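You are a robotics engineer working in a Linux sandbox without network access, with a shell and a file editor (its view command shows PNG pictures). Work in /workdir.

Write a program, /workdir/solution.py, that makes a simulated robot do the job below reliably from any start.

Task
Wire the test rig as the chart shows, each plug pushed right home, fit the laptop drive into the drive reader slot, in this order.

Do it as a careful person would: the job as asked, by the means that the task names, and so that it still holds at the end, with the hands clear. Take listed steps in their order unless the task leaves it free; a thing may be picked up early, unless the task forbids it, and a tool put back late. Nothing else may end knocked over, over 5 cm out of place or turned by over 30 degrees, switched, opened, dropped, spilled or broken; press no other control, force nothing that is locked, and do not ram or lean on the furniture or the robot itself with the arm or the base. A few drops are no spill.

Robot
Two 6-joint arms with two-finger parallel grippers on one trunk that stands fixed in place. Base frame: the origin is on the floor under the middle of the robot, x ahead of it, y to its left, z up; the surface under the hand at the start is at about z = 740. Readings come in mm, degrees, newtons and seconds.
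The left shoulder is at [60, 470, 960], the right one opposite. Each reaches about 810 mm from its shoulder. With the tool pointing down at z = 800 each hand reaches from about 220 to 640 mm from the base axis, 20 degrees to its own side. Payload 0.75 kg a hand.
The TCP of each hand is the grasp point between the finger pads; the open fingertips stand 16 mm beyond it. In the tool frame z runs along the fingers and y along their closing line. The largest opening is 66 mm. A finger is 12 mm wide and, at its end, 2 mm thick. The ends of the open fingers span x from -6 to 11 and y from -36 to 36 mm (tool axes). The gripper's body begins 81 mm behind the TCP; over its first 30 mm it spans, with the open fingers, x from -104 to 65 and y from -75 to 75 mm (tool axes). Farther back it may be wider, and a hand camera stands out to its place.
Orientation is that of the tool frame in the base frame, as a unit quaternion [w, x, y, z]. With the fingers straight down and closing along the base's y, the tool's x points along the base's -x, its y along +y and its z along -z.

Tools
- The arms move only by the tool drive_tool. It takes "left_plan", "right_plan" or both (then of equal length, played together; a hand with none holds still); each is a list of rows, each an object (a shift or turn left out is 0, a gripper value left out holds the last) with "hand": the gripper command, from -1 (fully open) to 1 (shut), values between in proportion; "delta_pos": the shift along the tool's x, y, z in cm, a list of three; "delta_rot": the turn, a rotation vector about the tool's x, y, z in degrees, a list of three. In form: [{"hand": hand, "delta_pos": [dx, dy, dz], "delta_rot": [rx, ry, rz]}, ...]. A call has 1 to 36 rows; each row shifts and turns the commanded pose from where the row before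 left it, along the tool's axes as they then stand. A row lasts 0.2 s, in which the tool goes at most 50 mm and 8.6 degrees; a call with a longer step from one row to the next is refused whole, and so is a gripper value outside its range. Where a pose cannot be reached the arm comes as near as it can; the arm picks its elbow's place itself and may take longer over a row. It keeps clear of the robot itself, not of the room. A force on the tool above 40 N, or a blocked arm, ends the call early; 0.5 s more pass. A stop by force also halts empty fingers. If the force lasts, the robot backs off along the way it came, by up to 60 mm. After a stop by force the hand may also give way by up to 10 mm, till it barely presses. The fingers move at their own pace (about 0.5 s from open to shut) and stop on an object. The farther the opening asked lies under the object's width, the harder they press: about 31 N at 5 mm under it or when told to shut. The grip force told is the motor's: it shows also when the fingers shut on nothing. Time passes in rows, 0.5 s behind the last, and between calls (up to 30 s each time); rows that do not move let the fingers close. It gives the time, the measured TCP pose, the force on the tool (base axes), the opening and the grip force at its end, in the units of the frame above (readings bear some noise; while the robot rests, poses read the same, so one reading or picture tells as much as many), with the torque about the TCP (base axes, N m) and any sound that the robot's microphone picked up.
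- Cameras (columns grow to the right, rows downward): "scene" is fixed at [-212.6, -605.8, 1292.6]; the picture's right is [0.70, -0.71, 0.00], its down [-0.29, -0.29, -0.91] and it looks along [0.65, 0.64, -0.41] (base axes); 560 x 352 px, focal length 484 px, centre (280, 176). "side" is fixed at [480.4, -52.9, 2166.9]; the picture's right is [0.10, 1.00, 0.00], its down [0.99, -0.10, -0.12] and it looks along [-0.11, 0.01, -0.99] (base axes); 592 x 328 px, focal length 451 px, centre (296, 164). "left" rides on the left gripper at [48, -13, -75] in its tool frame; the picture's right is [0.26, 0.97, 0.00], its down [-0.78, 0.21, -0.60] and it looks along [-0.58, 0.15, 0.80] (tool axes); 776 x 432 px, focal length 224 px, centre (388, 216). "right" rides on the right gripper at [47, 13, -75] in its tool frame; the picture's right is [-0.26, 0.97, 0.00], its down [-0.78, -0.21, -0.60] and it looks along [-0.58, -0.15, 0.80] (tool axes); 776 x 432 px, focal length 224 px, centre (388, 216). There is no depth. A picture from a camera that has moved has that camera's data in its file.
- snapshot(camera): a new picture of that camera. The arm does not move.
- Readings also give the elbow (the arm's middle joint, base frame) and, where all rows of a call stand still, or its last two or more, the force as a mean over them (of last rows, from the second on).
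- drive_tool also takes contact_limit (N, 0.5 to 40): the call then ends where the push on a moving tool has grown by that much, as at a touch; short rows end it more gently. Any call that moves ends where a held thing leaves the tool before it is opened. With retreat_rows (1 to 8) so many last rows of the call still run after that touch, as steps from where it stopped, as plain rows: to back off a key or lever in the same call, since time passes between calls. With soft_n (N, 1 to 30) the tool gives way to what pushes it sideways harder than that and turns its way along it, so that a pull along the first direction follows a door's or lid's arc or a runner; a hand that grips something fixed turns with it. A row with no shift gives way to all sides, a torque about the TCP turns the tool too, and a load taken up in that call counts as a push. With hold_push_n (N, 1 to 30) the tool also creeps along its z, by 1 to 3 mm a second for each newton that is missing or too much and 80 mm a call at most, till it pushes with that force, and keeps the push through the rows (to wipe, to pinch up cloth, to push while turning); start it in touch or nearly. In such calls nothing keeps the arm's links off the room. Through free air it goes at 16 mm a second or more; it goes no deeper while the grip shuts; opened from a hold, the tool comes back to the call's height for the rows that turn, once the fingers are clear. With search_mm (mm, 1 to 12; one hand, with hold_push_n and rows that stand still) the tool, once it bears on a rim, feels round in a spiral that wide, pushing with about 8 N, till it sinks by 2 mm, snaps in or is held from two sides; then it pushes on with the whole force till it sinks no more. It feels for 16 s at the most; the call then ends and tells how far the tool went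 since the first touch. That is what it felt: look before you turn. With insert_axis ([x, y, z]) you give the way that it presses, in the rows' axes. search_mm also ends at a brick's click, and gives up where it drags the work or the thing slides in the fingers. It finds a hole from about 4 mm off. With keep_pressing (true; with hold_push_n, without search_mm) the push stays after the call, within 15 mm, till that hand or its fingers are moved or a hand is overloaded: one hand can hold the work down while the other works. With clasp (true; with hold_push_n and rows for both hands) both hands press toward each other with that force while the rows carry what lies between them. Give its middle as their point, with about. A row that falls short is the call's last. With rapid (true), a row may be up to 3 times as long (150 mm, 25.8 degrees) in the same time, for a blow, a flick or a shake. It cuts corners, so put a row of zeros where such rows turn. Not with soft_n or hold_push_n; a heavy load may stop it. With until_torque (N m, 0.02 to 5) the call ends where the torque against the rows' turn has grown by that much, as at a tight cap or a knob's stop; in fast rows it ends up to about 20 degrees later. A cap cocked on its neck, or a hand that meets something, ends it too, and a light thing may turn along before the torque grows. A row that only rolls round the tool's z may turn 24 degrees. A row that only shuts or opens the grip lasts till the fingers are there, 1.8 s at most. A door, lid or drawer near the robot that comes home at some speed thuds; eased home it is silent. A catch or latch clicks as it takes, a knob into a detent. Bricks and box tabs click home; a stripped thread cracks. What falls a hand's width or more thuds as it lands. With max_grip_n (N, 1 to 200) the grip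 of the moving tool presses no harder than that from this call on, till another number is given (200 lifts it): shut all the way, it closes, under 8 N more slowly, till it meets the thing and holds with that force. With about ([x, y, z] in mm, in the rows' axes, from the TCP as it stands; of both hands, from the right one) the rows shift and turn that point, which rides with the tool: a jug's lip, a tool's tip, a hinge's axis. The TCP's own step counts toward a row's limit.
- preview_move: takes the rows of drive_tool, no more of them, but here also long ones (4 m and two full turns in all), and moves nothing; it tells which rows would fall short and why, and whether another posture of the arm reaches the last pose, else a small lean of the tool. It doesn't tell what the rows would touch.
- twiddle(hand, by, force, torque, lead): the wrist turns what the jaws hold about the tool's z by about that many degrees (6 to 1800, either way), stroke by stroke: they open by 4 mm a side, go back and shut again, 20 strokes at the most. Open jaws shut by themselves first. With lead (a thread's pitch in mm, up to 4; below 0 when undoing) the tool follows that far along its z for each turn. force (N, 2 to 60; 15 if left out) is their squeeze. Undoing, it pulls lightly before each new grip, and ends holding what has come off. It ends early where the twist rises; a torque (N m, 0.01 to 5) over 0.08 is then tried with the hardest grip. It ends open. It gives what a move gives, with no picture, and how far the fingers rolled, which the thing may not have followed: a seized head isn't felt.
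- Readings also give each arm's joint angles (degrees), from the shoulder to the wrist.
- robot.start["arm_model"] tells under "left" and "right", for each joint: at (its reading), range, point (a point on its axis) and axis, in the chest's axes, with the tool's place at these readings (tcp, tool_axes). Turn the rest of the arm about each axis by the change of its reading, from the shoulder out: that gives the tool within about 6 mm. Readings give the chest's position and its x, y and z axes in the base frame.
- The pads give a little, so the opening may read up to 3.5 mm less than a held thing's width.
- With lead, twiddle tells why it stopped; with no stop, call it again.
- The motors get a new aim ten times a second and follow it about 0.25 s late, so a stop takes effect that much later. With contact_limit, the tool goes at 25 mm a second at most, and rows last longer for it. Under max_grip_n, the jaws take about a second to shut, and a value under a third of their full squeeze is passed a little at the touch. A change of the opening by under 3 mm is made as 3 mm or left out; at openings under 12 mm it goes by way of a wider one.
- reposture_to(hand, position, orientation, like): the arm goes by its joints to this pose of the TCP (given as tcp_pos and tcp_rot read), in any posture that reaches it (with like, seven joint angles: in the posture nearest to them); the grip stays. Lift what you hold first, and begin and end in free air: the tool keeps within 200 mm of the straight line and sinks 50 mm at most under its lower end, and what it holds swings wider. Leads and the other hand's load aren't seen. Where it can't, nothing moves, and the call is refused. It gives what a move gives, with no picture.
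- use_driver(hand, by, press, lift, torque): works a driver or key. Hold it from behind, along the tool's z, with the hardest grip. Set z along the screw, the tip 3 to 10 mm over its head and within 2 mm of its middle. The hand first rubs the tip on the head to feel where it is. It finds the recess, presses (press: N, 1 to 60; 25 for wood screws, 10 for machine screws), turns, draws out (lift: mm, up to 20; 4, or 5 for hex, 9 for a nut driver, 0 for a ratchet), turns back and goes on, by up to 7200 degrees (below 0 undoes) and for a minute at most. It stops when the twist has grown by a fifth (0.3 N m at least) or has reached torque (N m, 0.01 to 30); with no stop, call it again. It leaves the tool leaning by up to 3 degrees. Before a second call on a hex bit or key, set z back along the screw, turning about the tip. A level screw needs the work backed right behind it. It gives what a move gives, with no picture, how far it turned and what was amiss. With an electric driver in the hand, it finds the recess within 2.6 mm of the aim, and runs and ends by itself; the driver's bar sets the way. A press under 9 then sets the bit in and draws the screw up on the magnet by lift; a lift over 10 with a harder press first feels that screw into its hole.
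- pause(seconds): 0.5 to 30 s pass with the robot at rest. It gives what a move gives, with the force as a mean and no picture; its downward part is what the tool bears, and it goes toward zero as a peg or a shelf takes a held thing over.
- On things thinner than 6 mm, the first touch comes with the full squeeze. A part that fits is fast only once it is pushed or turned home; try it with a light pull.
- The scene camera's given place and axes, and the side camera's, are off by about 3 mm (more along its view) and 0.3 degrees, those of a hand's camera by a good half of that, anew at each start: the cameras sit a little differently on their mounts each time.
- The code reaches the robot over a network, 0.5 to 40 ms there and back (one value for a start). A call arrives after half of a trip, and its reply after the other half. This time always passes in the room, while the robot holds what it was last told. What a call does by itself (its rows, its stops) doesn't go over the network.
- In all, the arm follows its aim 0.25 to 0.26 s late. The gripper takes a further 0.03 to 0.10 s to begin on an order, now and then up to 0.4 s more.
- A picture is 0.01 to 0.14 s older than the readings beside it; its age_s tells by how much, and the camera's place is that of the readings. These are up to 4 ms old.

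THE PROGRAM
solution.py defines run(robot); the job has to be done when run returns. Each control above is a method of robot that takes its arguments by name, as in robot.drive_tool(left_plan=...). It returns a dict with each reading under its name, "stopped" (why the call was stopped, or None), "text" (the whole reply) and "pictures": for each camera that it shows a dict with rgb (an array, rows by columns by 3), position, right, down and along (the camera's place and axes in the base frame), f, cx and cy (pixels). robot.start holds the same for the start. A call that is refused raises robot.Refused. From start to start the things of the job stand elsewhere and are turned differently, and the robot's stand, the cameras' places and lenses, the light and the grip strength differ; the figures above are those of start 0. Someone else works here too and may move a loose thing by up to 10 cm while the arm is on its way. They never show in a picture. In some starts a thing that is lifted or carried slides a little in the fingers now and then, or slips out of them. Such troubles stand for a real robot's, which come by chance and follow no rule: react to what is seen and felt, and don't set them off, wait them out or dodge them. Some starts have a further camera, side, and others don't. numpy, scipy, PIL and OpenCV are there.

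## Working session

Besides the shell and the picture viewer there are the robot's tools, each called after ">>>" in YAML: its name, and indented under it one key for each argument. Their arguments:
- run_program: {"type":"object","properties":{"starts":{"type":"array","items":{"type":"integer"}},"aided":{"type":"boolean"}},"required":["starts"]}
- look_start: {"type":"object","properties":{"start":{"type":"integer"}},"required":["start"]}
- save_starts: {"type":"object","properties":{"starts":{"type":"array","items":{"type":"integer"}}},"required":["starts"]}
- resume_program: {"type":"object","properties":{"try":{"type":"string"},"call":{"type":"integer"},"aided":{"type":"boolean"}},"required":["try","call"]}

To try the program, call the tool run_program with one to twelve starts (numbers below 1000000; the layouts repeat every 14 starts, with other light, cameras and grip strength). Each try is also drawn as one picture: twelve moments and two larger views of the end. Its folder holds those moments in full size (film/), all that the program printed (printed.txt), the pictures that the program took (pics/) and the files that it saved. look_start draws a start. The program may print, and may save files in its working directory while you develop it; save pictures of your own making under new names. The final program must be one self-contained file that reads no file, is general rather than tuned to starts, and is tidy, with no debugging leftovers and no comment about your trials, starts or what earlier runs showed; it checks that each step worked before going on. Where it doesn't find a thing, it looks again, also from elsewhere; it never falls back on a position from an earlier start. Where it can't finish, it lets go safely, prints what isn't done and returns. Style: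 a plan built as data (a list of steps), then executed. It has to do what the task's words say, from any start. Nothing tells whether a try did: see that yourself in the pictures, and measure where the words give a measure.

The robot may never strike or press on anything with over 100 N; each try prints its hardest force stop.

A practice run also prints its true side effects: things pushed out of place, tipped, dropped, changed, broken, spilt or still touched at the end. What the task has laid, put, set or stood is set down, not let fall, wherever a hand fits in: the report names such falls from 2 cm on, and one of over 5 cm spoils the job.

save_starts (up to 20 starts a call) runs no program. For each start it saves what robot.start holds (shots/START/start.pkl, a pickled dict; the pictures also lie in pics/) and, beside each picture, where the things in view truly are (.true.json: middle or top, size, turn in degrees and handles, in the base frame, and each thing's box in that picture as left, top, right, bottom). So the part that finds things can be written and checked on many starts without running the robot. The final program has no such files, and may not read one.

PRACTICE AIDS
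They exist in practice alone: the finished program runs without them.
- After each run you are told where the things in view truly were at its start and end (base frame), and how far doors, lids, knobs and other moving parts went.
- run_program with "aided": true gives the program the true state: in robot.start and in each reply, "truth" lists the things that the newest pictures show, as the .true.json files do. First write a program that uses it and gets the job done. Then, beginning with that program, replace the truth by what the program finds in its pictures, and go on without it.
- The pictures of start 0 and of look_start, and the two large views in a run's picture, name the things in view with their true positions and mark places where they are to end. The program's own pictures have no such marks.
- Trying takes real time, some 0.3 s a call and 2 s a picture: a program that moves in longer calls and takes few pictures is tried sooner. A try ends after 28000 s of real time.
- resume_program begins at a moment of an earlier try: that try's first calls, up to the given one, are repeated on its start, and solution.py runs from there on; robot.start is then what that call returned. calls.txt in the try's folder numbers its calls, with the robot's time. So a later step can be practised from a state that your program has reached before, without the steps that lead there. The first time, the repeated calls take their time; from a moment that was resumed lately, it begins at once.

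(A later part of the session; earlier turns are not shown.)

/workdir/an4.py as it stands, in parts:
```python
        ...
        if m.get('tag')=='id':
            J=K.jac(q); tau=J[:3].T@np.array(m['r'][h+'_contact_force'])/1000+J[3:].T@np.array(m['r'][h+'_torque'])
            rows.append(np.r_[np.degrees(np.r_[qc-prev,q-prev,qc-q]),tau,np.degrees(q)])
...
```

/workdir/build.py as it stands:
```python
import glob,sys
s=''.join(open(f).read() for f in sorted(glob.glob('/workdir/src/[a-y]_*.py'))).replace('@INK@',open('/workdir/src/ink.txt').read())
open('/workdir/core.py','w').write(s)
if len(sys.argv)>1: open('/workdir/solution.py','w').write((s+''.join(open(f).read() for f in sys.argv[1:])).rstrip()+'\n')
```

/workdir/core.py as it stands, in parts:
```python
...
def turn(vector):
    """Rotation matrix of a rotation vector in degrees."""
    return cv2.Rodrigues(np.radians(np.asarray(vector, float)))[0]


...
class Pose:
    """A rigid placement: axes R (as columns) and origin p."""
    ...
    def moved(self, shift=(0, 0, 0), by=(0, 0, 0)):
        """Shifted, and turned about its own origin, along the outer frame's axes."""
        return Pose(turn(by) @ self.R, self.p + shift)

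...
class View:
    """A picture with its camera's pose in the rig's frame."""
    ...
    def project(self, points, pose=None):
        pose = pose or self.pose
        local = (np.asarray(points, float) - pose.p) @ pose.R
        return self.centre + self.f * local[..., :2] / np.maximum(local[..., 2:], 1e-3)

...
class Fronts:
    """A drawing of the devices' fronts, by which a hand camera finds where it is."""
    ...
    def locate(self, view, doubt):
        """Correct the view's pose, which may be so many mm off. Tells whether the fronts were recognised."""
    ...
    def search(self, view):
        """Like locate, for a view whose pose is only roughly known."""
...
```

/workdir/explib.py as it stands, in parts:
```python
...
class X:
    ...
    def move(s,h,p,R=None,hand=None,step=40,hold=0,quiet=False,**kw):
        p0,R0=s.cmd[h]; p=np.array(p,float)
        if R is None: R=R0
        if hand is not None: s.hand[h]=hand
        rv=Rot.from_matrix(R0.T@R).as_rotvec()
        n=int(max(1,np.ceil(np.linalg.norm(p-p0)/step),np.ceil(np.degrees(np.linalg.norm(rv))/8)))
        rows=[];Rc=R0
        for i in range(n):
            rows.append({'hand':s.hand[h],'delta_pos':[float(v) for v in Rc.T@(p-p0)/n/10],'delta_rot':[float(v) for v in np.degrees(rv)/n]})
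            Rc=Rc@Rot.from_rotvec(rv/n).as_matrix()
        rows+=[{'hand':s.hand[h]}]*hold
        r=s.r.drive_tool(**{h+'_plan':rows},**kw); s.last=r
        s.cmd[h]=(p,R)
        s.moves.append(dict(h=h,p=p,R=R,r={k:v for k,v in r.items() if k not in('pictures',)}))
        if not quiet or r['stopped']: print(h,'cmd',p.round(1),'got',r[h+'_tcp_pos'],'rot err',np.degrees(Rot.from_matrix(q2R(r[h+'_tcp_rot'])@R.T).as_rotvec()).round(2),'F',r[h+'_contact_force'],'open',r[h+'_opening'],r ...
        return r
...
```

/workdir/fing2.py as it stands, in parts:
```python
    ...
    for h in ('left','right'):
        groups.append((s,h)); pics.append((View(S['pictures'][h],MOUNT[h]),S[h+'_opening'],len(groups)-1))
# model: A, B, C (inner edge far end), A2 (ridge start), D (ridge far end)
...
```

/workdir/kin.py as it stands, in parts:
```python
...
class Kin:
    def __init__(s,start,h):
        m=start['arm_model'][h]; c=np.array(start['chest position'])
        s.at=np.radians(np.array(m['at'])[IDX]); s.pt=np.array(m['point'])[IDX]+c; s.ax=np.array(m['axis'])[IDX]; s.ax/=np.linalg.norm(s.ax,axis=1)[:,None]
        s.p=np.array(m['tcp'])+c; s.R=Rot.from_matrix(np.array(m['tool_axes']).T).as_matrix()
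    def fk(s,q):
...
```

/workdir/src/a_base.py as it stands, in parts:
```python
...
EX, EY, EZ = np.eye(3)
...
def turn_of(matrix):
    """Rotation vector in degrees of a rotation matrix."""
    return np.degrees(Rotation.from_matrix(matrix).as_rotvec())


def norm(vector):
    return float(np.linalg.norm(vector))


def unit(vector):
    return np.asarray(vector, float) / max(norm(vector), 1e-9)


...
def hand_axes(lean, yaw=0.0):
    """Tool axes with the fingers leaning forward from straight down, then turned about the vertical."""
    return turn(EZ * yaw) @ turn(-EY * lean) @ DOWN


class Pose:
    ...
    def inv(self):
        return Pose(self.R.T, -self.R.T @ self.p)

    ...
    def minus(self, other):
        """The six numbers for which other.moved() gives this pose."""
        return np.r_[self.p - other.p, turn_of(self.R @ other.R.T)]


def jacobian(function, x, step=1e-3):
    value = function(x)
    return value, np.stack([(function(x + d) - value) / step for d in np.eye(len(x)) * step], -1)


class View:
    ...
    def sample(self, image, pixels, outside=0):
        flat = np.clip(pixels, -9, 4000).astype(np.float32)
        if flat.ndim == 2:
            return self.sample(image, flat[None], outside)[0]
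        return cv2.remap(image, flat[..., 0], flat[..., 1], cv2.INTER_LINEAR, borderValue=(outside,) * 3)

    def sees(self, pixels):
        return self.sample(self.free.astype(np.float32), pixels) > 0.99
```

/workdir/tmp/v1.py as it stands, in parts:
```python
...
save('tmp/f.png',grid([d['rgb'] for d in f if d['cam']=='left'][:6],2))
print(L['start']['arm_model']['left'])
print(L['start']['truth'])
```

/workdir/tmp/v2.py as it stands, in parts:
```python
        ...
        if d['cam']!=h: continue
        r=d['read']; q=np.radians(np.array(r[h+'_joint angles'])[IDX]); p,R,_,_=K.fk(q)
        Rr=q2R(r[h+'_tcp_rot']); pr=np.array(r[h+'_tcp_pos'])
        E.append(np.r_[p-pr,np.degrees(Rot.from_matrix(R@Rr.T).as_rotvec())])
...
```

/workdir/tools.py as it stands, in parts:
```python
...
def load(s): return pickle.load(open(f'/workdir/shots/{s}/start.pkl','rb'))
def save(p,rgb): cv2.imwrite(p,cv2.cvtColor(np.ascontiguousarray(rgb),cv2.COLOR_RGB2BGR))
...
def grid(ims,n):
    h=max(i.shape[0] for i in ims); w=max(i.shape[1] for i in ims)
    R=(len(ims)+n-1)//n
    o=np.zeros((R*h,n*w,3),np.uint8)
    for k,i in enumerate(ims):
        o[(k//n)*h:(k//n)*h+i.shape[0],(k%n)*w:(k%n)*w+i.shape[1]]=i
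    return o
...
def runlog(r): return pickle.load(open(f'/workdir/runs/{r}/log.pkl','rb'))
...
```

```bash
cd /workdir; cat > fing3.py <<'E'
from tools import *
from core import *
from scipy.optimize import minimize
from scipy.ndimage import binary_fill_holes
MOUNT={'left':Pose(turn([-31.15,-24.0,72.43]),[47.3,-12.5,-75.4]),'right':Pose(turn([-25.67,-33.38,100.78]),[47.3,12.5,-75.4])}
m,groups,off=pickle.load(open('tmp/fing.pkl','rb'))
pics=[]
for g,(run,h) in enumerate(groups[:2]):
    for d in runlog(run)['log']:
        if d['tag']=='finger' and d['cam']==h and d['read'][h+'_opening']>15:
            v=View(d,MOUNT[h].moved(off[g,:3]+[.25,0,.9],off[g,3:])); ch=(v.rgb[...,0]-v.rgb[...,2])
            M=(v.grey<85)&(ch<18); M[:100]=0
            M=np.pad(M,((0,1),(0,0)),constant_values=1); M[-1,330:440]=0
            n,lab,st,_=cv2.connectedComponentsWithStats(M.astype('u1')); M=np.isin(lab,[i for i in range(1,n) if st[i,4]>5000])
            M=binary_fill_holes(M)[:-1]
            pics.append((v,d['read'][h+'_opening'],M))
def pieces(x):
    a=np.radians([-40,0,35,70,105,150])
    blade=[(8.7,0,15.6),(-1.1,0,15.6),(8.7,2.3,15.6),(13.8+(13.8-8.7)*.6,12.7+10.4*.6,-9.1-24.7*.6),(-27,7.3,-56),(x[10],7,-58)]
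    ring=[(x[0]+x[2]*np.cos(t),y,x[1]+x[2]*np.sin(t)) for t in a for y in(x[3],x[4])]
    base=[(X,Y,Z) for X in(x[5],x[6]) for Y in(x[7],x[8]) for Z in(x[9],-68)]
    return [np.array(p,float) for p in(blade,ring,base)]
def draw(v,o,x):
    M=np.zeros(v.grey.shape,'u1')
    for s in(-1,1):
        for p in pieces(x):
            px=v.project((p+[0,o/2,0])*[1,s,1]); cv2.fillConvexPoly(M,cv2.convexHull((px.clip(-3000,3000)*16).astype('i4')),1,shift=4)
    return M>0
def cost(x): return sum((draw(v,o,x)^M).sum()+(~draw(v,o,x)&M).sum() for v,o,M in pics)/len(pics)
x=np.array([5,-42,12,6,32,-25,12,8,35,-55,5.])
for _ in range(3):
    r=minimize(cost,x,method='Nelder-Mead',options=dict(maxfev=900,initial_simplex=np.vstack([x,x+3*np.eye(len(x))]))); x=r.x; print(x.round(1),r.fun)
ims=[]
for v,o,M in pics[::2][:4]:
    im=(255*(v.rgb/255)**.6).astype('u1').copy(); c,_=cv2.findContours(draw(v,o,x).astype('u1'),0,1); cv2.drawContours(im,c,-1,(255,0,0)); ims.append(im)
save('tmp/f.png',grid(ims,2)); print([p.round(1).tolist() for p in pieces(x)])
E
python fing3.py
```

```text
[ 12.3 -50.5  15.8   5.1  26.3 -22.7  18.5   8.1  29.3 -48.9  -0.2] 6708.8
[ 12.3 -50.5  15.8   5.1  26.3 -22.7  18.5   8.1  29.3 -48.9   2.8] 6695.1
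[ 12.3 -50.5  15.8   5.1  26.3 -22.7  18.5   8.1  29.3 -48.9   5.7] 6684.2
[[[8.7, 0.0, 15.6], [-1.1, 0.0, 15.6], [8.7, 2.3, 15.6], [16.9, 18.9, -23.9], [-27.0, 7.3, -56.0], [5.7, 7.0, -58.0]], [[24.4, 5.1, -60.6], [24.4, 26.3, -60.6], [28.1, 5.1, -50.5], [28.1, 26.3, -50.5], [25.2, 5.1, -41.5], [25.2, 26.3, -41.5], [17.7, 5.1, -35.7], [17.7, 26.3, -35.7], [8.2, 5.1, -35.3], [8.2, 26.3, -35.3], [-1.3, 5.1, -42.6], [-1.3, 26.3, -42.6]], [[-22.7, 8.1, -48.9], [-22.7, 8.1, -68.0], [-22.7, 29.3, -48.9], [-22.7, 29.3, -68.0], [18.5, 8.1, -48.9], [18.5, 8.1, -68.0], [18.5, 29.3, -48.9], [18.5, 29.3, -68.0]]]
```

View /workdir/tmp/f.png

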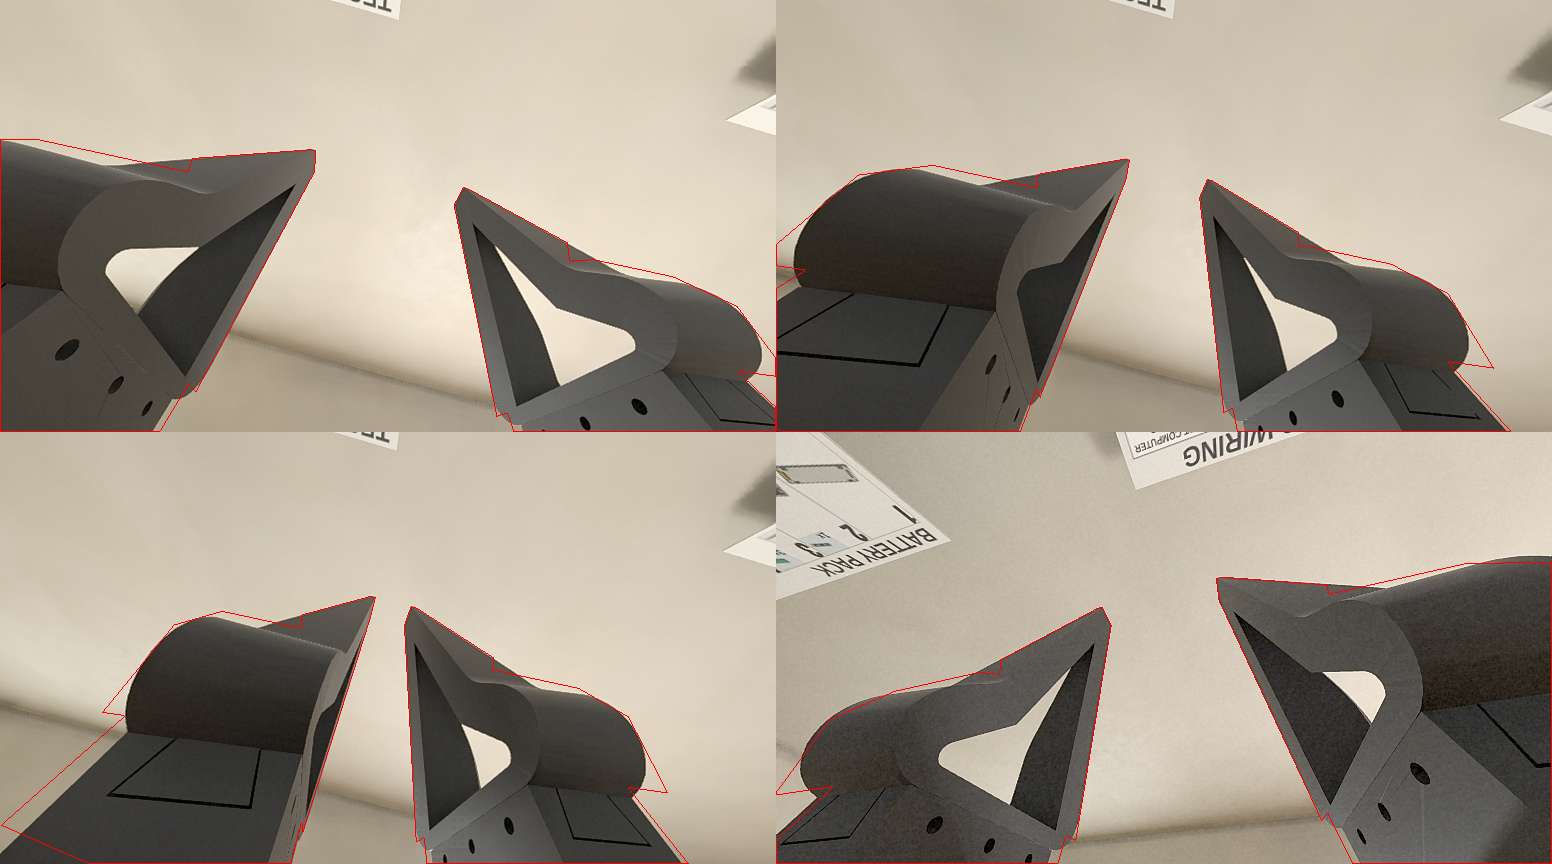

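```bash
cd /workdir; python - <<'E'
s=open('src/a_base.py').read()
s=s.rstrip()+'''


def strokes(start, end, count, trim=0.1):
    """Short pieces, as pairs of points, spread along a straight edge."""
    start, end = np.asarray(start, float), np.asarray(end, float)
    shares = np.linspace(trim, 1 - trim, count)[:, None, None] + np.array([0, 0.01])[:, None]
    return start + shares * (end - start)


Fit = namedtuple("Fit", "x cover found")


def fit_outline(view, shade, outline, spread):
    """Lay an outline on the edges of a shade image, which falls by about 1 from inside it to outside.

    outline(x) gives strokes in pixels, clockwise as seen; x is expected within spread of zero. The fit tells
    for each stroke whether it found its edge (1), missed it (0) or was hidden (nan).
    """
    x, chance = np.zeros(len(spread)), np.random.default_rng(0)
    for scatter, reach in ((1.0, 24), (0.4, 12), (0.15, 6), (0, 3), (0, 2), (0, 2)):
        pairs, J = jacobian(outline, x)
        along = pairs[:, 1] - pairs[:, 0]
        along /= np.linalg.norm(along, axis=1, keepdims=True) + 1e-9
        outward = along[:, ::-1] * [1, -1]
        J = np.einsum("ni,nia->na", outward, J[:, 0])
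        steps = np.arange(-reach - 1, reach + 1.1, 0.5)
        grid = pairs[:, :1] + steps[:, None] * outward[:, None]
        profile = sum(view.sample(shade, grid + k * along[:, None]) for k in (-1, 0, 1)) / 3
        clear = view.sees(grid)
        fall = (profile[:, :-4] - profile[:, 4:]) * (clear[:, :-4] & clear[:, 4:])
        rows, middle = np.arange(len(fall)), 2 * reach
        if scatter:
            trials = np.vstack([0 * x, chance.normal(size=(3000, len(x))) * spread * scatter])
            merit = cv2.GaussianBlur(np.minimum(np.maximum(fall, 0), 0.4), (0, 0), 0.5 + 3 * scatter, sigmaY=0.01)
            merit[:, [0, -1]] = 0
            cells = np.clip(np.round(2 * J @ trials.T).astype(int) + middle, 0, 2 * middle)
            prior = (((x + trials) / spread) ** 2).sum(1)
            x = x + trials[np.argmax(merit[rows[:, None], cells].mean(0) - 0.002 * prior)]
            continue
        peak = np.argmax(fall * np.exp(-(steps[2:-2] / (1.5 * reach)) ** 2), 1).clip(1, 2 * middle - 1)
        before, top, after = (fall[rows, peak + k] for k in (-1, 0, 1))
        miss = steps[peak + 2] + 0.5 * np.clip((before - after) / (2 * (before + after - 2 * top) - 1e-6), -1, 1)
        seen = clear[:, middle - 2:middle + 7].all(1)
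        weight = seen * np.clip(top / 0.3, 0, 1) ** 2 * (top > 0.08) / 0.4 ** 2
        step = 0 * x
        for slack in (2.0, 1.0, 0.7, 0.7):
            trust = weight / (1 + ((miss - J @ step) / slack) ** 2) ** 2
            H = (J.T * trust) @ J + np.diag(spread ** -2.0)
            step = np.linalg.solve(H, J.T @ (trust * miss) - x / spread ** 2)
        x = x + step
    return Fit(x, np.linalg.inv(H), np.where(seen, (top > 0.1) & (np.abs(miss - J @ step) < 0.9), np.nan))


'''
open('src/a_base.py','w').write(s)
E
cat > src/c_arm.py <<'E'
# ----------------------------------------------------------------------------------------------- the arms

JOINTS = [0, 1, 3, 4, 5, 6]
BENCH_Z = 740.0
TIP_Z, TIP_X = 15.6, (-1.1, 8.7)
MOUNTS = {"left": Pose(turn([-31.15, -24.0, 72.43]), [47.3, -12.5, -75.4]),
          "right": Pose(turn([-25.67, -33.38, 100.78]), [47.3, 12.5, -75.4])}
FINGER = [np.array(piece, float) for piece in (
    [(8.7, 0, 15.6), (-1.1, 0, 15.6), (8.7, 2.3, 15.6), (18.7, 22.7, -33), (-27, 7.3, -56), (6, 7, -58)],
    [(x, y, z) for x, z in ((25, -58), (28, -50), (25, -41), (18, -36), (8, -35), (-1, -43)) for y in (5, 26.5)],
    list(itertools.product((-23, 18.5), (8, 29), (-49, -68))))]


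class Trouble(Exception):
    """A step that cannot be done."""


class Arm:
    """One arm with its hand camera.

    Its joint readings are a few degrees off and its camera a few mm; both errors, and the rig's place, are
    estimated from every picture in which the fronts are recognised. Its joints trail their command by
    friction, so each move first takes up that play in the direction in which the joint is to go.
    """

    def __init__(self, robot, side):
        self.robot, self.side, start = robot, side, robot.start
        self.sign = 1 if side == "left" else -1
        model = start["arm_model"][side]
        chest = Pose(np.transpose(start["chest axes"]), start["chest position"])
        self.zero, self.limits = np.array(model["at"])[JOINTS], np.array(model["range"])[JOINTS]
        self.pivots = chest(np.array(model["point"])[JOINTS])
        self.axes = np.array([chest.R @ unit(model["axis"][k]) for k in JOINTS])
        self.home = chest @ Pose(turn(turn_of(np.transpose(model["tool_axes"]))), model["tcp"])
        self.state = np.r_[np.zeros(12), 500, -220, BENCH_Z, 0]
        self.cover = np.diag(np.r_[1.5, 1.5, 1.5, 4, 1.5, 2.5, 1, 1, 3, 0.2, 0.2, 0.2, 30, 100, 5, 1] ** 2)
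        self.grip = -1.0
        self.lag = np.zeros(6)
        self.note(start)
        self.seen_at = self.q

    def chain(self, q):
        """The tool's pose in the base frame at these joint angles, and each joint's axis and pivot."""
        pose, axes, pivots = Pose(), [], []
        for axis, pivot, angle in zip(self.axes, self.pivots, q - self.zero):
            axes.append(pose.R @ axis)
            pivots.append(pose(pivot))
            R = turn(axis * angle)
            pose = pose @ Pose(R, pivot - R @ pivot)
        return pose @ self.home, np.array(axes), np.array(pivots)

    def solve(self, target, q):
        """Joint angles near q for a pose in the base frame, and by how many mm they fall short of it."""
        scale = np.array([1, 1, 1, 3, 3, 3])
        for _ in range(40):
            pose, axes, pivots = self.chain(q)
            miss = target.minus(pose) * scale
            if norm(miss) < 0.02:
                break
            J = np.vstack([np.radians(np.cross(axes, pose.p - pivots)).T, axes.T]) * scale[:, None]
            step = np.linalg.solve(J.T @ J + 0.02 * np.eye(6), J.T @ miss)
            q = np.clip(q + step * min(1, 25 / max(norm(step), 1e-9)), self.limits[:, 0] + 3, self.limits[:, 1] - 3)
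        return q, norm(miss)

    def rig(self, state):
        return Pose(turn(EZ * state[15]), state[12:15])

    def mount(self, state):
        return MOUNTS[self.side] @ Pose(turn(state[9:12]), state[6:9])

    def tool_for(self, state):
        return self.rig(state).inv @ self.chain(self.q + state[:6])[0]

    @property
    def tool(self):
        return self.tool_for(self.state)

    def joints_for(self, target, q):
        q, short = self.solve(self.rig(self.state) @ target, q + self.state[:6])
        return q - self.state[:6], short

    def play(self, q):
        """How far each joint's command is ahead of it while it turns down, and while it turns up."""
        pose, axes, pivots = self.chain(q)
        ends = np.array([pivots[1], pivots[2], pivots[4], pose.p])
        levers = (ends[:-1] + ends[1:]) / 2 - pivots[1]
        load = abs(np.cross(np.array([0.8, 0.9, 0.9]) @ levers, EZ) @ axes[1]) * 9.81e-3
        return (np.array([-0.14, 0.9 - 0.3 * load, -0.55, -0.15, -0.15, -0.15]),
                np.array([0.17, 2.0 - 0.15 * load, 0.4, 0.15, 0.15, 0.15]))

    def note(self, reply):
        """Take in a reply's readings."""
        w, x, y, z = reply[self.side + "_tcp_rot"]
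        read = Pose(Rotation.from_quat([x, y, z, w]).as_matrix(), reply[self.side + "_tcp_pos"])
        self.q = self.solve(read, np.array(reply[self.side + "_joint angles"])[JOINTS])[0]
        self.opening = reply[self.side + "_opening"]
        self.force = np.array(reply[self.side + "_contact_force"])
        self.stopped = reply.get("stopped")
        self.reply = reply

    def drive(self, rows, **options):
        self.note(self.robot.drive_tool(**{self.side + "_plan": rows}, **options))

    def still(self, count):
        return [{"hand": self.grip}] * count

    def open_to(self, width):
        self.grip = float(np.clip(1 - width / 33, -1, 1))
        self.drive(self.still(3))

    def go(self, *targets, pace=22.0, opening=None, **options):
        """Move the tool along straight lines through these poses, so many mm to a row."""
        if opening is not None:
            self.grip = float(np.clip(1 - opening / 33, -1, 1))
        q, lag, start = self.q, self.lag, self.tool
        aim, rows, ways = self.chain(q + lag)[0], [], np.zeros(6)
        for target in targets:
            gap = target.minus(start)
            count = int(max(norm(gap[:3]) / pace, norm(gap[3:]) / (pace / 4))) + 1
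            for share in np.arange(1, count + 1) / count:
                wanted, short = self.joints_for(start.moved(gap[:3] * share, gap[3:] * share), q)
                if short > 2:
                    raise Trouble(f"the {self.side} arm cannot reach there")
                low, high = self.play(wanted)
                moves = np.abs(wanted - q) > 0.03
                ways = np.where(moves, np.sign(wanted - q), ways)
                lag = np.where(ways > 0, high, np.where(ways < 0, low, np.clip(lag, low, high)))
                q = np.where(moves, wanted, q)
                step = aim.inv @ self.chain(q + lag)[0]
                parts = int(max(norm(step.p) / 45, norm(turn_of(step.R)) / 8)) + 1
                piece = turn_of(step.R) / parts
                rows += [{"hand": self.grip, "delta_pos": (turn(-piece * k) @ step.p / parts / 10).tolist(),
                          "delta_rot": piece.tolist()} for k in range(parts)]
                aim = aim @ step
            start = target
        rows += self.still(2)
        before, planned = self.q, q + lag
        for k in range(0, len(rows), 36):
            self.drive(rows[k:k + 36], **options)
            if self.stopped:
                break
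        low, high = self.play(self.q)
        turned = ways * (self.q - before) > 0.06
        self.lag = np.clip(np.where(turned, lag, planned - self.q), low - 0.3, high + 0.3)
        self.record(before, q, planned, ways)

    def record(self, *args):
        pass

    def settle(self, target, within=0.8, tries=4):
        """Correct the tool's pose until it is so many mm from the target. Tells whether it got there."""
        for attempt in range(tries + 1):
            miss = target.minus(self.tool)
            if max(norm(miss[:3]), norm(miss[3:])) < within:
                return True
            if attempt < tries:
                self.go(target, pace=6.0)
        return False

    def update(self, expected, miss, noise):
        """A Kalman step: miss(state) should be zero but for noise with this covariance."""
        state = self.state
        for _ in range(3):
            value, H = jacobian(miss, state)
            gain = self.cover @ H.T @ np.linalg.inv(H @ self.cover @ H.T + noise)
            state = self.state - gain @ (value + H @ (self.state - state))
        self.state, self.cover = state, self.cover - gain @ H @ self.cover

    def snapshot(self):
        """A picture with the camera's expected pose; the fingers are masked."""
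        view = View(self.robot.snapshot(camera=self.side)["pictures"][self.side], self.tool @ self.mount(self.state))
        hidden = np.zeros(view.grey.shape, np.uint8)
        for piece, side in itertools.product(FINGER, (-1, 1)):
            pixels = view.project((piece + EY * self.opening / 2) * [1, side, 1], self.mount(self.state))
            cv2.fillConvexPoly(hidden, cv2.convexHull(np.round(pixels.clip(-3000, 3000)).astype(np.int32)), 1)
        view.free = cv2.dilate(hidden, np.ones((3, 3), np.uint8)) == 0
        return view

    def find_fingers(self):
        """Measure the camera's place on its mount from the fingers' outline against a light background."""
        view = self.snapshot()
        view.free[:] = True
        front, back, base, ridge = (8.7, 0, 15.6), (-1.1, 0, 15.6), (-22.8, 6.1, -44.1), (13.8, 12.7, -9.1)
        edges = np.vstack([strokes(front, back, 6, 0.25), strokes(back, base, 14),
                           strokes(ridge, (8.7, 2.3, 15.6), 10)]) + EY * self.opening / 2
        edges = np.vstack([edges[:, ::-1], edges * [1, -1, 1]])
        spread = np.array([1, 1, 3.5, 0.2, 0.2, 0.2])
        fit = fit_outline(view, -view.grey / 60, lambda x: view.project(edges, self.mount(np.r_[np.zeros(6), x])),
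                          spread)
        if np.nanmean(fit.found) < 0.8:
            return False
        self.update(None, lambda state: state[6:12] - fit.x, 2 * fit.cover)
        return True

    def look(self, fronts):
        """A picture; where it shows the fronts, its pose and the arm's calibration are corrected by them."""
        view = self.snapshot()
        self.cover[:6, :6] += np.diag(0.03 ** 2 + (0.006 * np.abs(self.q - self.seen_at)) ** 2)
        self.seen_at = self.q
        camera = lambda state: self.tool_for(state) @ self.mount(state)
        H = jacobian(lambda state: camera(state)(EZ * 120), self.state)[1]
        doubt = 1.0 + 2 * np.sqrt(np.trace(H @ self.cover @ H.T))
        expected = view.pose
        if doubt < 12 and fronts.locate(view, doubt) or fronts.search(view):
            noise = 2 * view.cover + np.diag(np.repeat([0.2, 0.08], 3) ** 2)
            self.update(None, lambda state: camera(state).minus(view.pose), noise)
            view.surprise, view.raw = view.pose.minus(expected), view.pose
            view.pose = camera(self.state)
        view.doubt = doubt
        return view


E
cat > src/x_dbg.txt <<'E'
import pickle, time
LOG=dict(views=[],moves=[],notes=[])
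def r1(v,n=1): return np.round(v,n).tolist()
class Spy:
    def __init__(s,robot):
        s.r=robot; s.start=robot.start; s.Refused=robot.Refused; s.truth={}; s.calls=0; s.see(robot.start); s.tag=None; s.t=0
    def see(s,r):
        if r.get('truth'): s.last_truth=r['truth']
    def __getattr__(s,n):
        f=getattr(s.r,n)
        def g(**kw):
            r=f(**kw); s.calls+=1; s.see(r); s.last=r; s.t=r.get('t',s.t); return r
        return g
_snap=Arm.snapshot
def snapshot(self):
    v=_snap(self); p=self.robot.last['pictures'][self.side]
    d=dict(png=cv2.imencode('.png',p['rgb'])[1],f=p['f'],cx=p['cx'],cy=p['cy'],side=self.side,tag=self.robot.tag,call=self.robot.calls,q=self.q.copy(),opening=self.opening,prior=(v.pose.R,v.pose.p),truth=self.robot.last.get('truth'),state0=self.state.copy(),cover0=self.cover.copy(),given=p['position'],mount=(self.mount(self.state).R,self.mount(self.state).p),pose=(v.pose.R,v.pose.p),located=False)
    LOG['views'].append(d); v.log=d; return v
Arm.snapshot=snapshot
_look=Arm.look
def look(self,*a,**k):
    v=_look(self,*a,**k); v.log.update(pose=(v.pose.R,v.pose.p),located=v.located,state=self.state.copy(),doubt=v.doubt,tool=(self.tool.R,self.tool.p))
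    if v.located: v.log.update(surprise=v.surprise,raw=(v.raw.R,v.raw.p),cover=v.cover,matches=len(v.matches))
    return v
Arm.look=look
def record(self,before,q,planned,ways): LOG['moves'].append(dict(side=self.side,before=before,want=q,planned=planned,ways=ways,got=self.q.copy(),stopped=self.stopped,call=self.robot.calls,tag=self.robot.tag))
Arm.record=record
def dump(robot):
    LOG['start']={k:v for k,v in robot.start.items() if k!='pictures'}
    pickle.dump(LOG,open('log.pkl','wb'))
def say(v): print('  look',v.log['tag'],len(LOG['views'])-1,'doubt %.1f'%v.doubt,(len(v.matches),r1(v.surprise)) if v.located else 'NOT LOCATED')
def to_base(arm,p): return arm.rig(arm.state)(p)
E
cat > e1.py <<'E'
def run(robot):
    robot=Spy(robot)
    try: body(robot)
    finally: dump(robot)
def body(robot):
    fronts=Fronts(); arms={s:Arm(robot,s) for s in('left','right')}
    for side,arm in arms.items():
        y=220+arm.sign*230
        arm.go(Pose(hand_axes(72),[-110,y,330])); robot.tag='fingers'
        print(side,arm.find_fingers(),r1(arm.state[6:12],2)); arm.open_to(30); print(side,arm.find_fingers(),r1(arm.state[6:12],2))
        for dy,lean,yaw,z,x in ((0,50,0,130,-80),(-130,40,0,100,-70),(-60,25,20,80,-70),(40,35,-20,70,-70)):
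            robot.tag='cal'
            arm.go(Pose(hand_axes(lean,yaw*arm.sign),[x,y+arm.sign*dy if arm.cover[13,13]>1e3 else y0+arm.sign*dy,z]),opening=66); v=arm.look(fronts); say(v)
            y0=-arm.state[13]+arm.sign*230
        print(r1(arm.state))
        for k,(p,lean) in enumerate((([-50,y0-arm.sign*100,40],35),([-100,y0-arm.sign*130,30],35),([-45,y0-arm.sign*200,45],35))):
            T=Pose(hand_axes(lean),p); robot.tag='settle'
            arm.go(T); o=[r1(T.minus(arm.tool))]
            for _ in range(3): arm.go(T,pace=6); o.append(r1(T.minus(arm.tool)))
            print(*o); say(arm.look(fronts))
        arm.go(Pose(hand_axes(35),[-110,y0+arm.sign*60,200]))
E
python build.py src/x_dbg.txt e1.py; python -c "import solution"
```

```text
(no output)
```

>>> run_program:
  starts: [0,1]
  aided: true

```text
start 0: the program ran to its end; ended at 72 s after 56 calls; force stops 0; side effects: none; picture: runs/006_start0/film.png
truly, at the start (base frame, mm): black video lead middle [388.0, 305.0, 743.0]; black plug middle [475.0, 318.0, 745.0], turned -113.0 degrees; black plug middle [439.0, 233.0, 745.0], turned -113.0 degrees; red power lead middle [358.0, 151.0, 743.0]; red plug middle [446.0, 156.0, 746.0], turned -118.0 degrees; red plug middle [403.0, 75.0, 746.0], turned -118.0 degrees; blue usb lead middle [376.0, -166.0, 743.0]; blue plug middle [457.0, -129.0, 745.0], turned -94.0 degrees; blue plug middle [446.0, -215.0, 745.0], turned -94.0 degrees; green network lead middle [381.0, -209.0, 744.0]; green plug middle [466.0, -179.0, 746.0], turned -100.0 degrees; green plug middle [447.0, -269.0, 746.0], turned -100.0 degrees; laptop drive middle [448.0, -382.0, 795.0], turned -103.0 degrees; drive reader slot top [541.0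, -195.0, 811.0], turned -90.0 degrees; drive holder middle [448.0, -382.0, 753.0], turned -103.0 degrees; wiring chart middle [696.0, 26.0, 873.0], turned -94.0 degrees
truly, at the end (base frame, mm): black video lead middle [388.0, 305.0, 743.0]; black plug middle [475.0, 318.0, 745.0], turned -113.0 degrees; black plug middle [439.0, 233.0, 745.0], turned -113.0 degrees; red power lead middle [358.0, 151.0, 743.0]; red plug middle [446.0, 156.0, 746.0], turned -118.0 degrees; red plug middle [403.0, 75.0, 746.0], turned -118.0 degrees; blue usb lead middle [376.0, -166.0, 743.0]; blue plug middle [457.0, -129.0, 745.0], turned -94.0 degrees; blue plug middle [446.0, -215.0, 745.0], turned -94.0 degrees; green network lead middle [381.0, -209.0, 744.0]; green plug middle [466.0, -179.0, 746.0], turned -100.0 degrees; green plug middle [447.0, -269.0, 746.0], turned -100.0 degrees; laptop drive middle [448.0, -382.0, 795.0], turned -103.0 degrees; drive reader slot top [541.0, -195.0, 811.0], turned -90.0 degrees; drive holder middle [448.0, -382.0, 753.0], turned -103.0 degrees; battery shell middle [346.0, -545.0, 747.0], turned -2.0 degrees
left True [-0.58, 1.7, 7.58, -0.03, 0.11, 0.0]
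left True [-0.6, 1.7, 7.57, -0.02, 0.13, 0.01]
  look cal 2 doubt 216.3 (39, [8.3, -28.6, 0.5, 1.0, -1.5, -1.0])
  look cal 3 doubt 13.3 (48, [-3.9, 0.4, -1.2, 0.2, 0.3, 0.1])
  look cal 4 doubt 3.2 (27, [-0.4, 0.3, -0.7, -0.0, 0.2, -0.1])
  look cal 5 doubt 6.4 (14, [0.3, -0.3, -0.6, 0.0, 0.0, -0.2])
[0.6, 0.3, -0.4, -1.5, 1.4, 0.2, -0.6, 1.8, 7.6, 0.1, 0.1, 0.0, 496.5, -193.2, 742.3, 0.3]
[-1.7, -2.6, 2.1, -0.1, 0.2, 0.7] [0.0, 0.3, -1.0, -0.1, 0.4, -0.1] [-0.0, 0.6, 1.1, 0.2, 0.0, -0.5] [0.7, -0.4, -0.4, -0.2, -0.1, -0.2]
  look settle 6 doubt 6.6 (19, [0.1, 0.8, 1.3, -0.1, 0.3, -0.2])
[0.5, -1.6, 2.0, -0.0, -0.3, -0.1] [-1.0, 1.1, -2.6, -0.0, 0.4, 0.0] [0.8, -0.9, 0.9, -0.0, -0.2, -0.4] [0.5, 0.4, -0.1, 0.1, -0.1, 0.3]
  look settle 7 doubt 2.7 (26, [0.1, -0.4, 0.4, -0.0, -0.1, -0.0])
[0.5, 0.2, 0.2, -0.1, -0.2, -0.2] [-0.2, 0.1, -0.8, -0.3, 0.2, 0.0] [1.1, -0.4, -0.6, -0.1, -0.1, 0.3] [-0.1, 0.6, 1.5, 0.0, -0.1, -0.3]
  look settle 8 doubt 4.7 (22, [0.5, 0.2, 0.8, -0.0, 0.1, 0.1])
right True [1.34, 1.75, -6.63, -0.1, -0.02, 0.0]
right True [1.37, 1.74, -6.63, -0.1, -0.03, 0.0]
  look cal 11 doubt 215.3 (60, [1.4, -17.2, -1.6, 1.4, -1.4, 0.4])
  look cal 12 doubt 13.1 (60, [-0.5, -0.4, -1.8, -0.3, -0.4, -0.3])
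  look cal 13 doubt 3.2 (30, [-0.5, 0.4, -0.5, 0.1, -0.4, 0.0])
  look cal 14 doubt 6.3 (15, [0.0, 0.6, 0.1, -0.1, -0.0, -0.2])
[0.5, 0.5, -0.4, -3.1, 0.4, 3.7, 1.4, 1.7, -6.6, -0.1, -0.0, 0.0, 501.2, -197.6, 742.1, -0.2]
[-0.5, -1.1, -1.7, -0.0, 0.3, -0.2] [-0.5, 0.1, 0.2, 0.1, -0.0, 0.1] [-0.6, 2.4, 1.0, 0.3, 0.1, 0.2] [-0.3, -0.8, -1.3, -0.1, 0.1, 0.0]
  look settle 15 doubt 6.5 (9, [0.9, -0.1, 0.4, -0.0, -0.0, -0.0])
[-0.9, 1.6, 1.6, -0.1, 0.2, 0.1] [-1.3, -2.3, -2.4, 0.2, -0.1, -0.1] [1.0, 1.9, 1.5, 0.2, 0.1, 0.1] [-0.8, -0.6, -0.7, -0.4, -0.1, 0.2]
  look settle 16 doubt 2.7 (21, [0.1, -0.5, 0.2, -0.1, 0.2, -0.0])
[-0.1, -3.1, 0.6, -0.1, 0.2, -0.1] [0.9, 0.6, 1.1, 0.3, -0.3, -0.0] [-0.1, 1.7, 0.5, 0.3, -0.3, -0.0] [-0.7, -1.3, -0.8, -0.3, 0.3, -0.3]
  look settle 17 doubt 4.6 (34, [-0.5, 0.7, 0.1, 0.0, -0.0, 0.1])

start 1: the program ran to its end; ended at 72 s after 56 calls; force stops 0; side effects: none; picture: runs/006_start1/film.png
truly, at the start (base frame, mm): black video lead middle [376.0, 249.0, 743.0]; black plug middle [464.0, 254.0, 745.0], turned -118.0 degrees; black plug middle [420.0, 173.0, 745.0], turned -118.0 degrees; red power lead middle [325.0, 9.0, 743.0]; red plug middle [387.0, 71.0, 746.0], turned -76.0 degrees; red plug middle [409.0, -18.0, 746.0], turned -76.0 degrees; blue usb lead middle [378.0, -242.0, 743.0]; blue plug middle [427.0, -170.0, 745.0], turned -66.0 degrees; blue plug middle [465.0, -254.0, 745.0], turned -66.0 degrees; green network lead middle [317.0, -312.0, 743.0]; green plug middle [396.0, -269.0, 747.0], turned -92.0 degrees; green plug middle [393.0, -361.0, 746.0], turned -92.0 degrees; laptop drive middle [401.0, -512.0, 795.0], turned -142.0 degrees; drive reader slot top [542.0, -295.0, 811.0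], turned -90.0 degrees; drive holder middle [401.0, -512.0, 753.0], turned -142.0 degrees; battery shell middle [346.0, -645.0, 747.0], turned -2.0 degrees
truly, at the end (base frame, mm): black video lead middle [376.0, 249.0, 743.0]; black plug middle [464.0, 254.0, 745.0], turned -118.0 degrees; black plug middle [420.0, 173.0, 745.0], turned -118.0 degrees; red power lead middle [323.0, 8.0, 743.0]; red plug middle [383.0, 72.0, 746.0], turned -75.0 degrees; red plug middle [409.0, -18.0, 746.0], turned -76.0 degrees; blue usb lead middle [378.0, -242.0, 743.0]; blue plug middle [427.0, -170.0, 745.0], turned -66.0 degrees; blue plug middle [465.0, -254.0, 745.0], turned -66.0 degrees; green network lead middle [317.0, -312.0, 743.0]; green plug middle [396.0, -269.0, 747.0], turned -92.0 degrees; green plug middle [393.0, -361.0, 746.0], turned -92.0 degrees; laptop drive middle [401.0, -512.0, 795.0], turned -142.0 degrees; drive reader slot top [542.0, -295.0, 811.0], turned -90.0 degrees; drive holder middle [401.0, -512.0, 753.0], turned -142.0 degrees; caddy middle [417.0, 525.0, 755.0], turned -90.0 degrees
left True [0.38, -0.92, 1.02, 0.03, 0.17, -0.13]
left True [0.34, -0.93, 1.09, 0.05, 0.2, -0.12]
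  look cal 2 doubt 216.3 (28, [5.8, 80.1, -2.6, -0.0, 0.5, 1.8])
  look cal 3 doubt 13.4 (39, [-1.1, -0.2, 0.5, -0.0, 0.1, -0.2])
  look cal 4 doubt 3.2 (13, [-0.3, 0.2, -0.2, -0.1, -0.1, -0.1])
  look cal 5 doubt 6.3 (5, [0.1, -0.3, 0.0, -0.1, -0.0, -0.1])
[-0.4, -0.0, 0.0, 1.5, 0.5, -0.5, 0.3, -0.9, 1.1, 0.0, 0.2, -0.1, 495.0, -296.5, 742.0, -0.1]
[-1.5, -1.5, -2.9, 0.1, 0.6, 0.3] [-1.0, -0.2, -0.5, 0.1, -0.1, -0.4] [0.2, -1.0, 0.8, -0.4, -0.0, 0.1] [0.4, -1.2, 0.8, -0.1, -0.0, 0.0]
  look settle 6 doubt 6.7 (10, [-0.1, 1.0, 0.7, 0.1, 0.3, -0.1])
[0.7, -4.7, 2.9, -0.6, 0.0, -0.1] [-0.3, 3.1, -0.9, 0.4, 0.2, 0.6] [-0.4, -3.1, 1.0, -0.5, -0.1, -0.2] [-1.4, 2.1, -1.4, 0.3, 0.3, 0.3]
  look settle 7 doubt 2.9 (23, [-0.3, 0.2, 0.9, -0.1, 0.3, 0.1])
[2.0, -2.4, -0.3, -0.0, -0.2, -0.3] [-0.5, -1.3, 1.2, -0.5, 0.3, 0.0] [-0.6, 3.0, -3.4, 0.3, -0.1, -0.1] [-0.9, 1.1, -2.9, 0.3, 0.3, -0.2]
  look settle 8 doubt 4.7 (18, [-0.3, 1.0, 0.2, -0.2, 0.0, -0.4])
right True [-0.01, -0.99, -1.62, 0.03, -0.11, -0.21]
right True [0.03, -1.0, -1.6, 0.04, -0.13, -0.22]
  look cal 11 doubt 215.5 (89, [-5.0, 82.8, -2.7, -3.4, -1.5, 6.6])
  look cal 12 doubt 13.6 (96, [0.4, 0.6, 0.7, 0.1, 0.1, 0.1])
  look cal 13 doubt 3.1 (27, [-0.4, -0.1, -0.7, 0.1, -0.4, 0.1])
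  look cal 14 doubt 6.3 (23, [-0.2, 0.5, -0.4, 0.0, -0.1, -0.1])
[0.9, 0.1, 0.1, -4.4, -0.8, -2.3, 0.0, -1.0, -1.6, 0.0, -0.1, -0.2, 502.2, -301.3, 742.8, -0.3]
[-3.0, 2.5, -5.2, -0.2, 0.3, 0.1] [0.1, -1.8, 0.0, -0.3, 0.2, -0.1] [0.2, -0.1, 1.2, 0.2, -0.3, -0.0] [-0.5, -0.2, 0.8, -0.1, 0.2, -0.1]
  look settle 15 doubt 6.5 (30, [0.1, -0.4, -0.8, -0.0, -0.3, -0.0])
[-1.4, 1.2, -1.3, 0.4, -0.0, 0.2] [0.8, -0.9, -0.9, 0.2, -0.0, -0.1] [-0.0, -1.0, 0.1, -0.3, -0.1, 0.1] [-1.2, 0.7, -0.4, 0.2, 0.1, 0.1]
  look settle 16 doubt 2.7 (35, [0.2, -0.2, 0.1, 0.0, 0.0, 0.0])
[-0.9, -4.3, -2.8, -0.8, 0.4, -0.1] [1.3, 3.9, 4.4, 0.6, -0.4, -0.0] [-1.2, -3.9, -5.0, -0.4, 0.4, 0.1] [-0.7, 0.4, -0.2, -0.1, -0.3, 0.0]
  look settle 17 doubt 4.6 (13, [-0.1, -0.1, 0.2, 0.0, 0.2, 0.0])
```

```bash
cd /workdir; cat > tmp/m1.py <<'E'
import sys; sys.path.insert(0,'/workdir')
from tools import *
np.set_printoptions(precision=2,suppress=True,linewidth=200)
for r in ('006_start0','006_start1'):
    L=runlog(r)
    for m in L['moves']:
        if m['tag']=='settle' and m['side']=='right': print(m['want']-m['before'] if np.abs(m['want']-m['before']).max()<3 else 'BIG '+str(m['ways']),'  err',m['got']-m['want'])
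E
python tmp/m1.py
```

```text
BIG [ 1.  1.  1. -1.  1.  1.]   err [ 0.14  0.76  0.31 -0.35  0.36  0.28]
BIG [ 1.  1. -1.  1.  1. -1.]   err [ 0.09 -0.12 -0.02 -0.45  0.01  0.24]
[-0.09  0.12  0.    0.44  0.   -0.23]   err [-0.03  0.11 -0.15  0.14  0.15 -0.17]
[ 0.   -0.11  0.17 -0.12 -0.16  0.16]   err [-0.1   0.08  0.16 -0.44  0.17  0.41]
[ 0.13 -0.09 -0.15  0.42 -0.18 -0.39]   err [ 0.03 -0.09 -0.1   0.09  0.06 -0.07]
BIG [ 1.  1.  1. -1.  1.  1.]   err [-0.15  0.12  0.3  -0.9  -0.28  0.92]
[ 0.15 -0.12 -0.3   0.88  0.28 -0.92]   err [-0.01  0.02 -0.78  1.06  0.46 -1.44]
[ 0.    0.    0.78 -1.05 -0.46  1.44]   err [ 0.08 -0.02  0.47 -0.64 -0.03  0.76]
[-0.06  0.   -0.47  0.64  0.   -0.76]   err [-0.15 -0.08 -0.13  0.35 -0.2  -0.05]
BIG [-1.  1. -1.  1.  1. -1.]   err [ 0.19  0.48 -0.76 -0.07  0.16  0.01]
[-0.19 -0.48  0.76  0.08 -0.15  0.  ]   err [ 0.01  0.06 -0.01  0.32  0.2  -0.37]
[ 0.   -0.06  0.   -0.32 -0.21  0.35]   err [-0.15 -0.06  0.11  0.34  0.13 -0.5 ]
[ 0.14  0.06 -0.1  -0.34 -0.13  0.5 ]   err [ 0.01 -0.05  0.06 -0.38 -0.43  0.16]
BIG [-1. -1.  1.  1.  1. -1.]   err [-0.27  0.1   0.15  0.88  0.34 -0.8 ]
BIG [ 1.  1.  1. -1.  1.  1.]   err [ 0.22  0.69  0.36 -0.25  0.29 -0.11]
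BIG [ 1.  1. -1.  1.  1. -1.]   err [-0.45 -0.72  0.22  0.1  -0.02 -0.48]
[ 0.45  0.72 -0.22 -0.09  0.    0.48]   err [ 0.15  0.1  -0.07 -0.5  -0.15  0.67]
[-0.15 -0.1   0.07  0.49  0.17 -0.66]   err [-0.02  0.21 -0.27  0.68  0.16 -0.74]
[ 0.   -0.21  0.27 -0.68 -0.16  0.74]   err [-0.01  0.1   0.12 -0.72 -0.31  0.64]
BIG [1. 1. 1. 1. 1. 1.]   err [-0.13 -0.05 -0.27  0.53  0.53 -0.73]
[ 0.13  0.06  0.26 -0.52 -0.53  0.73]   err [ 0.18 -0.03 -0.21  0.4   0.37 -0.47]
[-0.18  0.    0.21 -0.4  -0.37  0.48]   err [-0.    0.06 -0.08  0.07 -0.18  0.17]
[ 0.   -0.03  0.08 -0.07  0.18 -0.17]   err [-0.1   0.04 -0.13  0.    0.22 -0.11]
BIG [-1.  1. -1.  1.  1. -1.]   err [ 0.13  0.04 -0.52 -0.16 -0.32  0.41]
[-0.13 -0.03  0.51  0.16  0.33 -0.42]   err [-0.11  0.04  0.74 -0.07 -0.15  0.  ]
[ 0.11 -0.04 -0.74  0.07  0.15  0.  ]   err [ 0.18  0.   -0.93  0.01  0.48  0.01]
[-0.18  0.    0.93  0.   -0.48  0.  ]   err [-0.19 -0.04 -0.1   0.55 -0.06 -0.51]
BIG [-1. -1.  1.  1.  1. -1.]   err [-0.3   0.44  1.    0.06 -1.02 -0.03]
```

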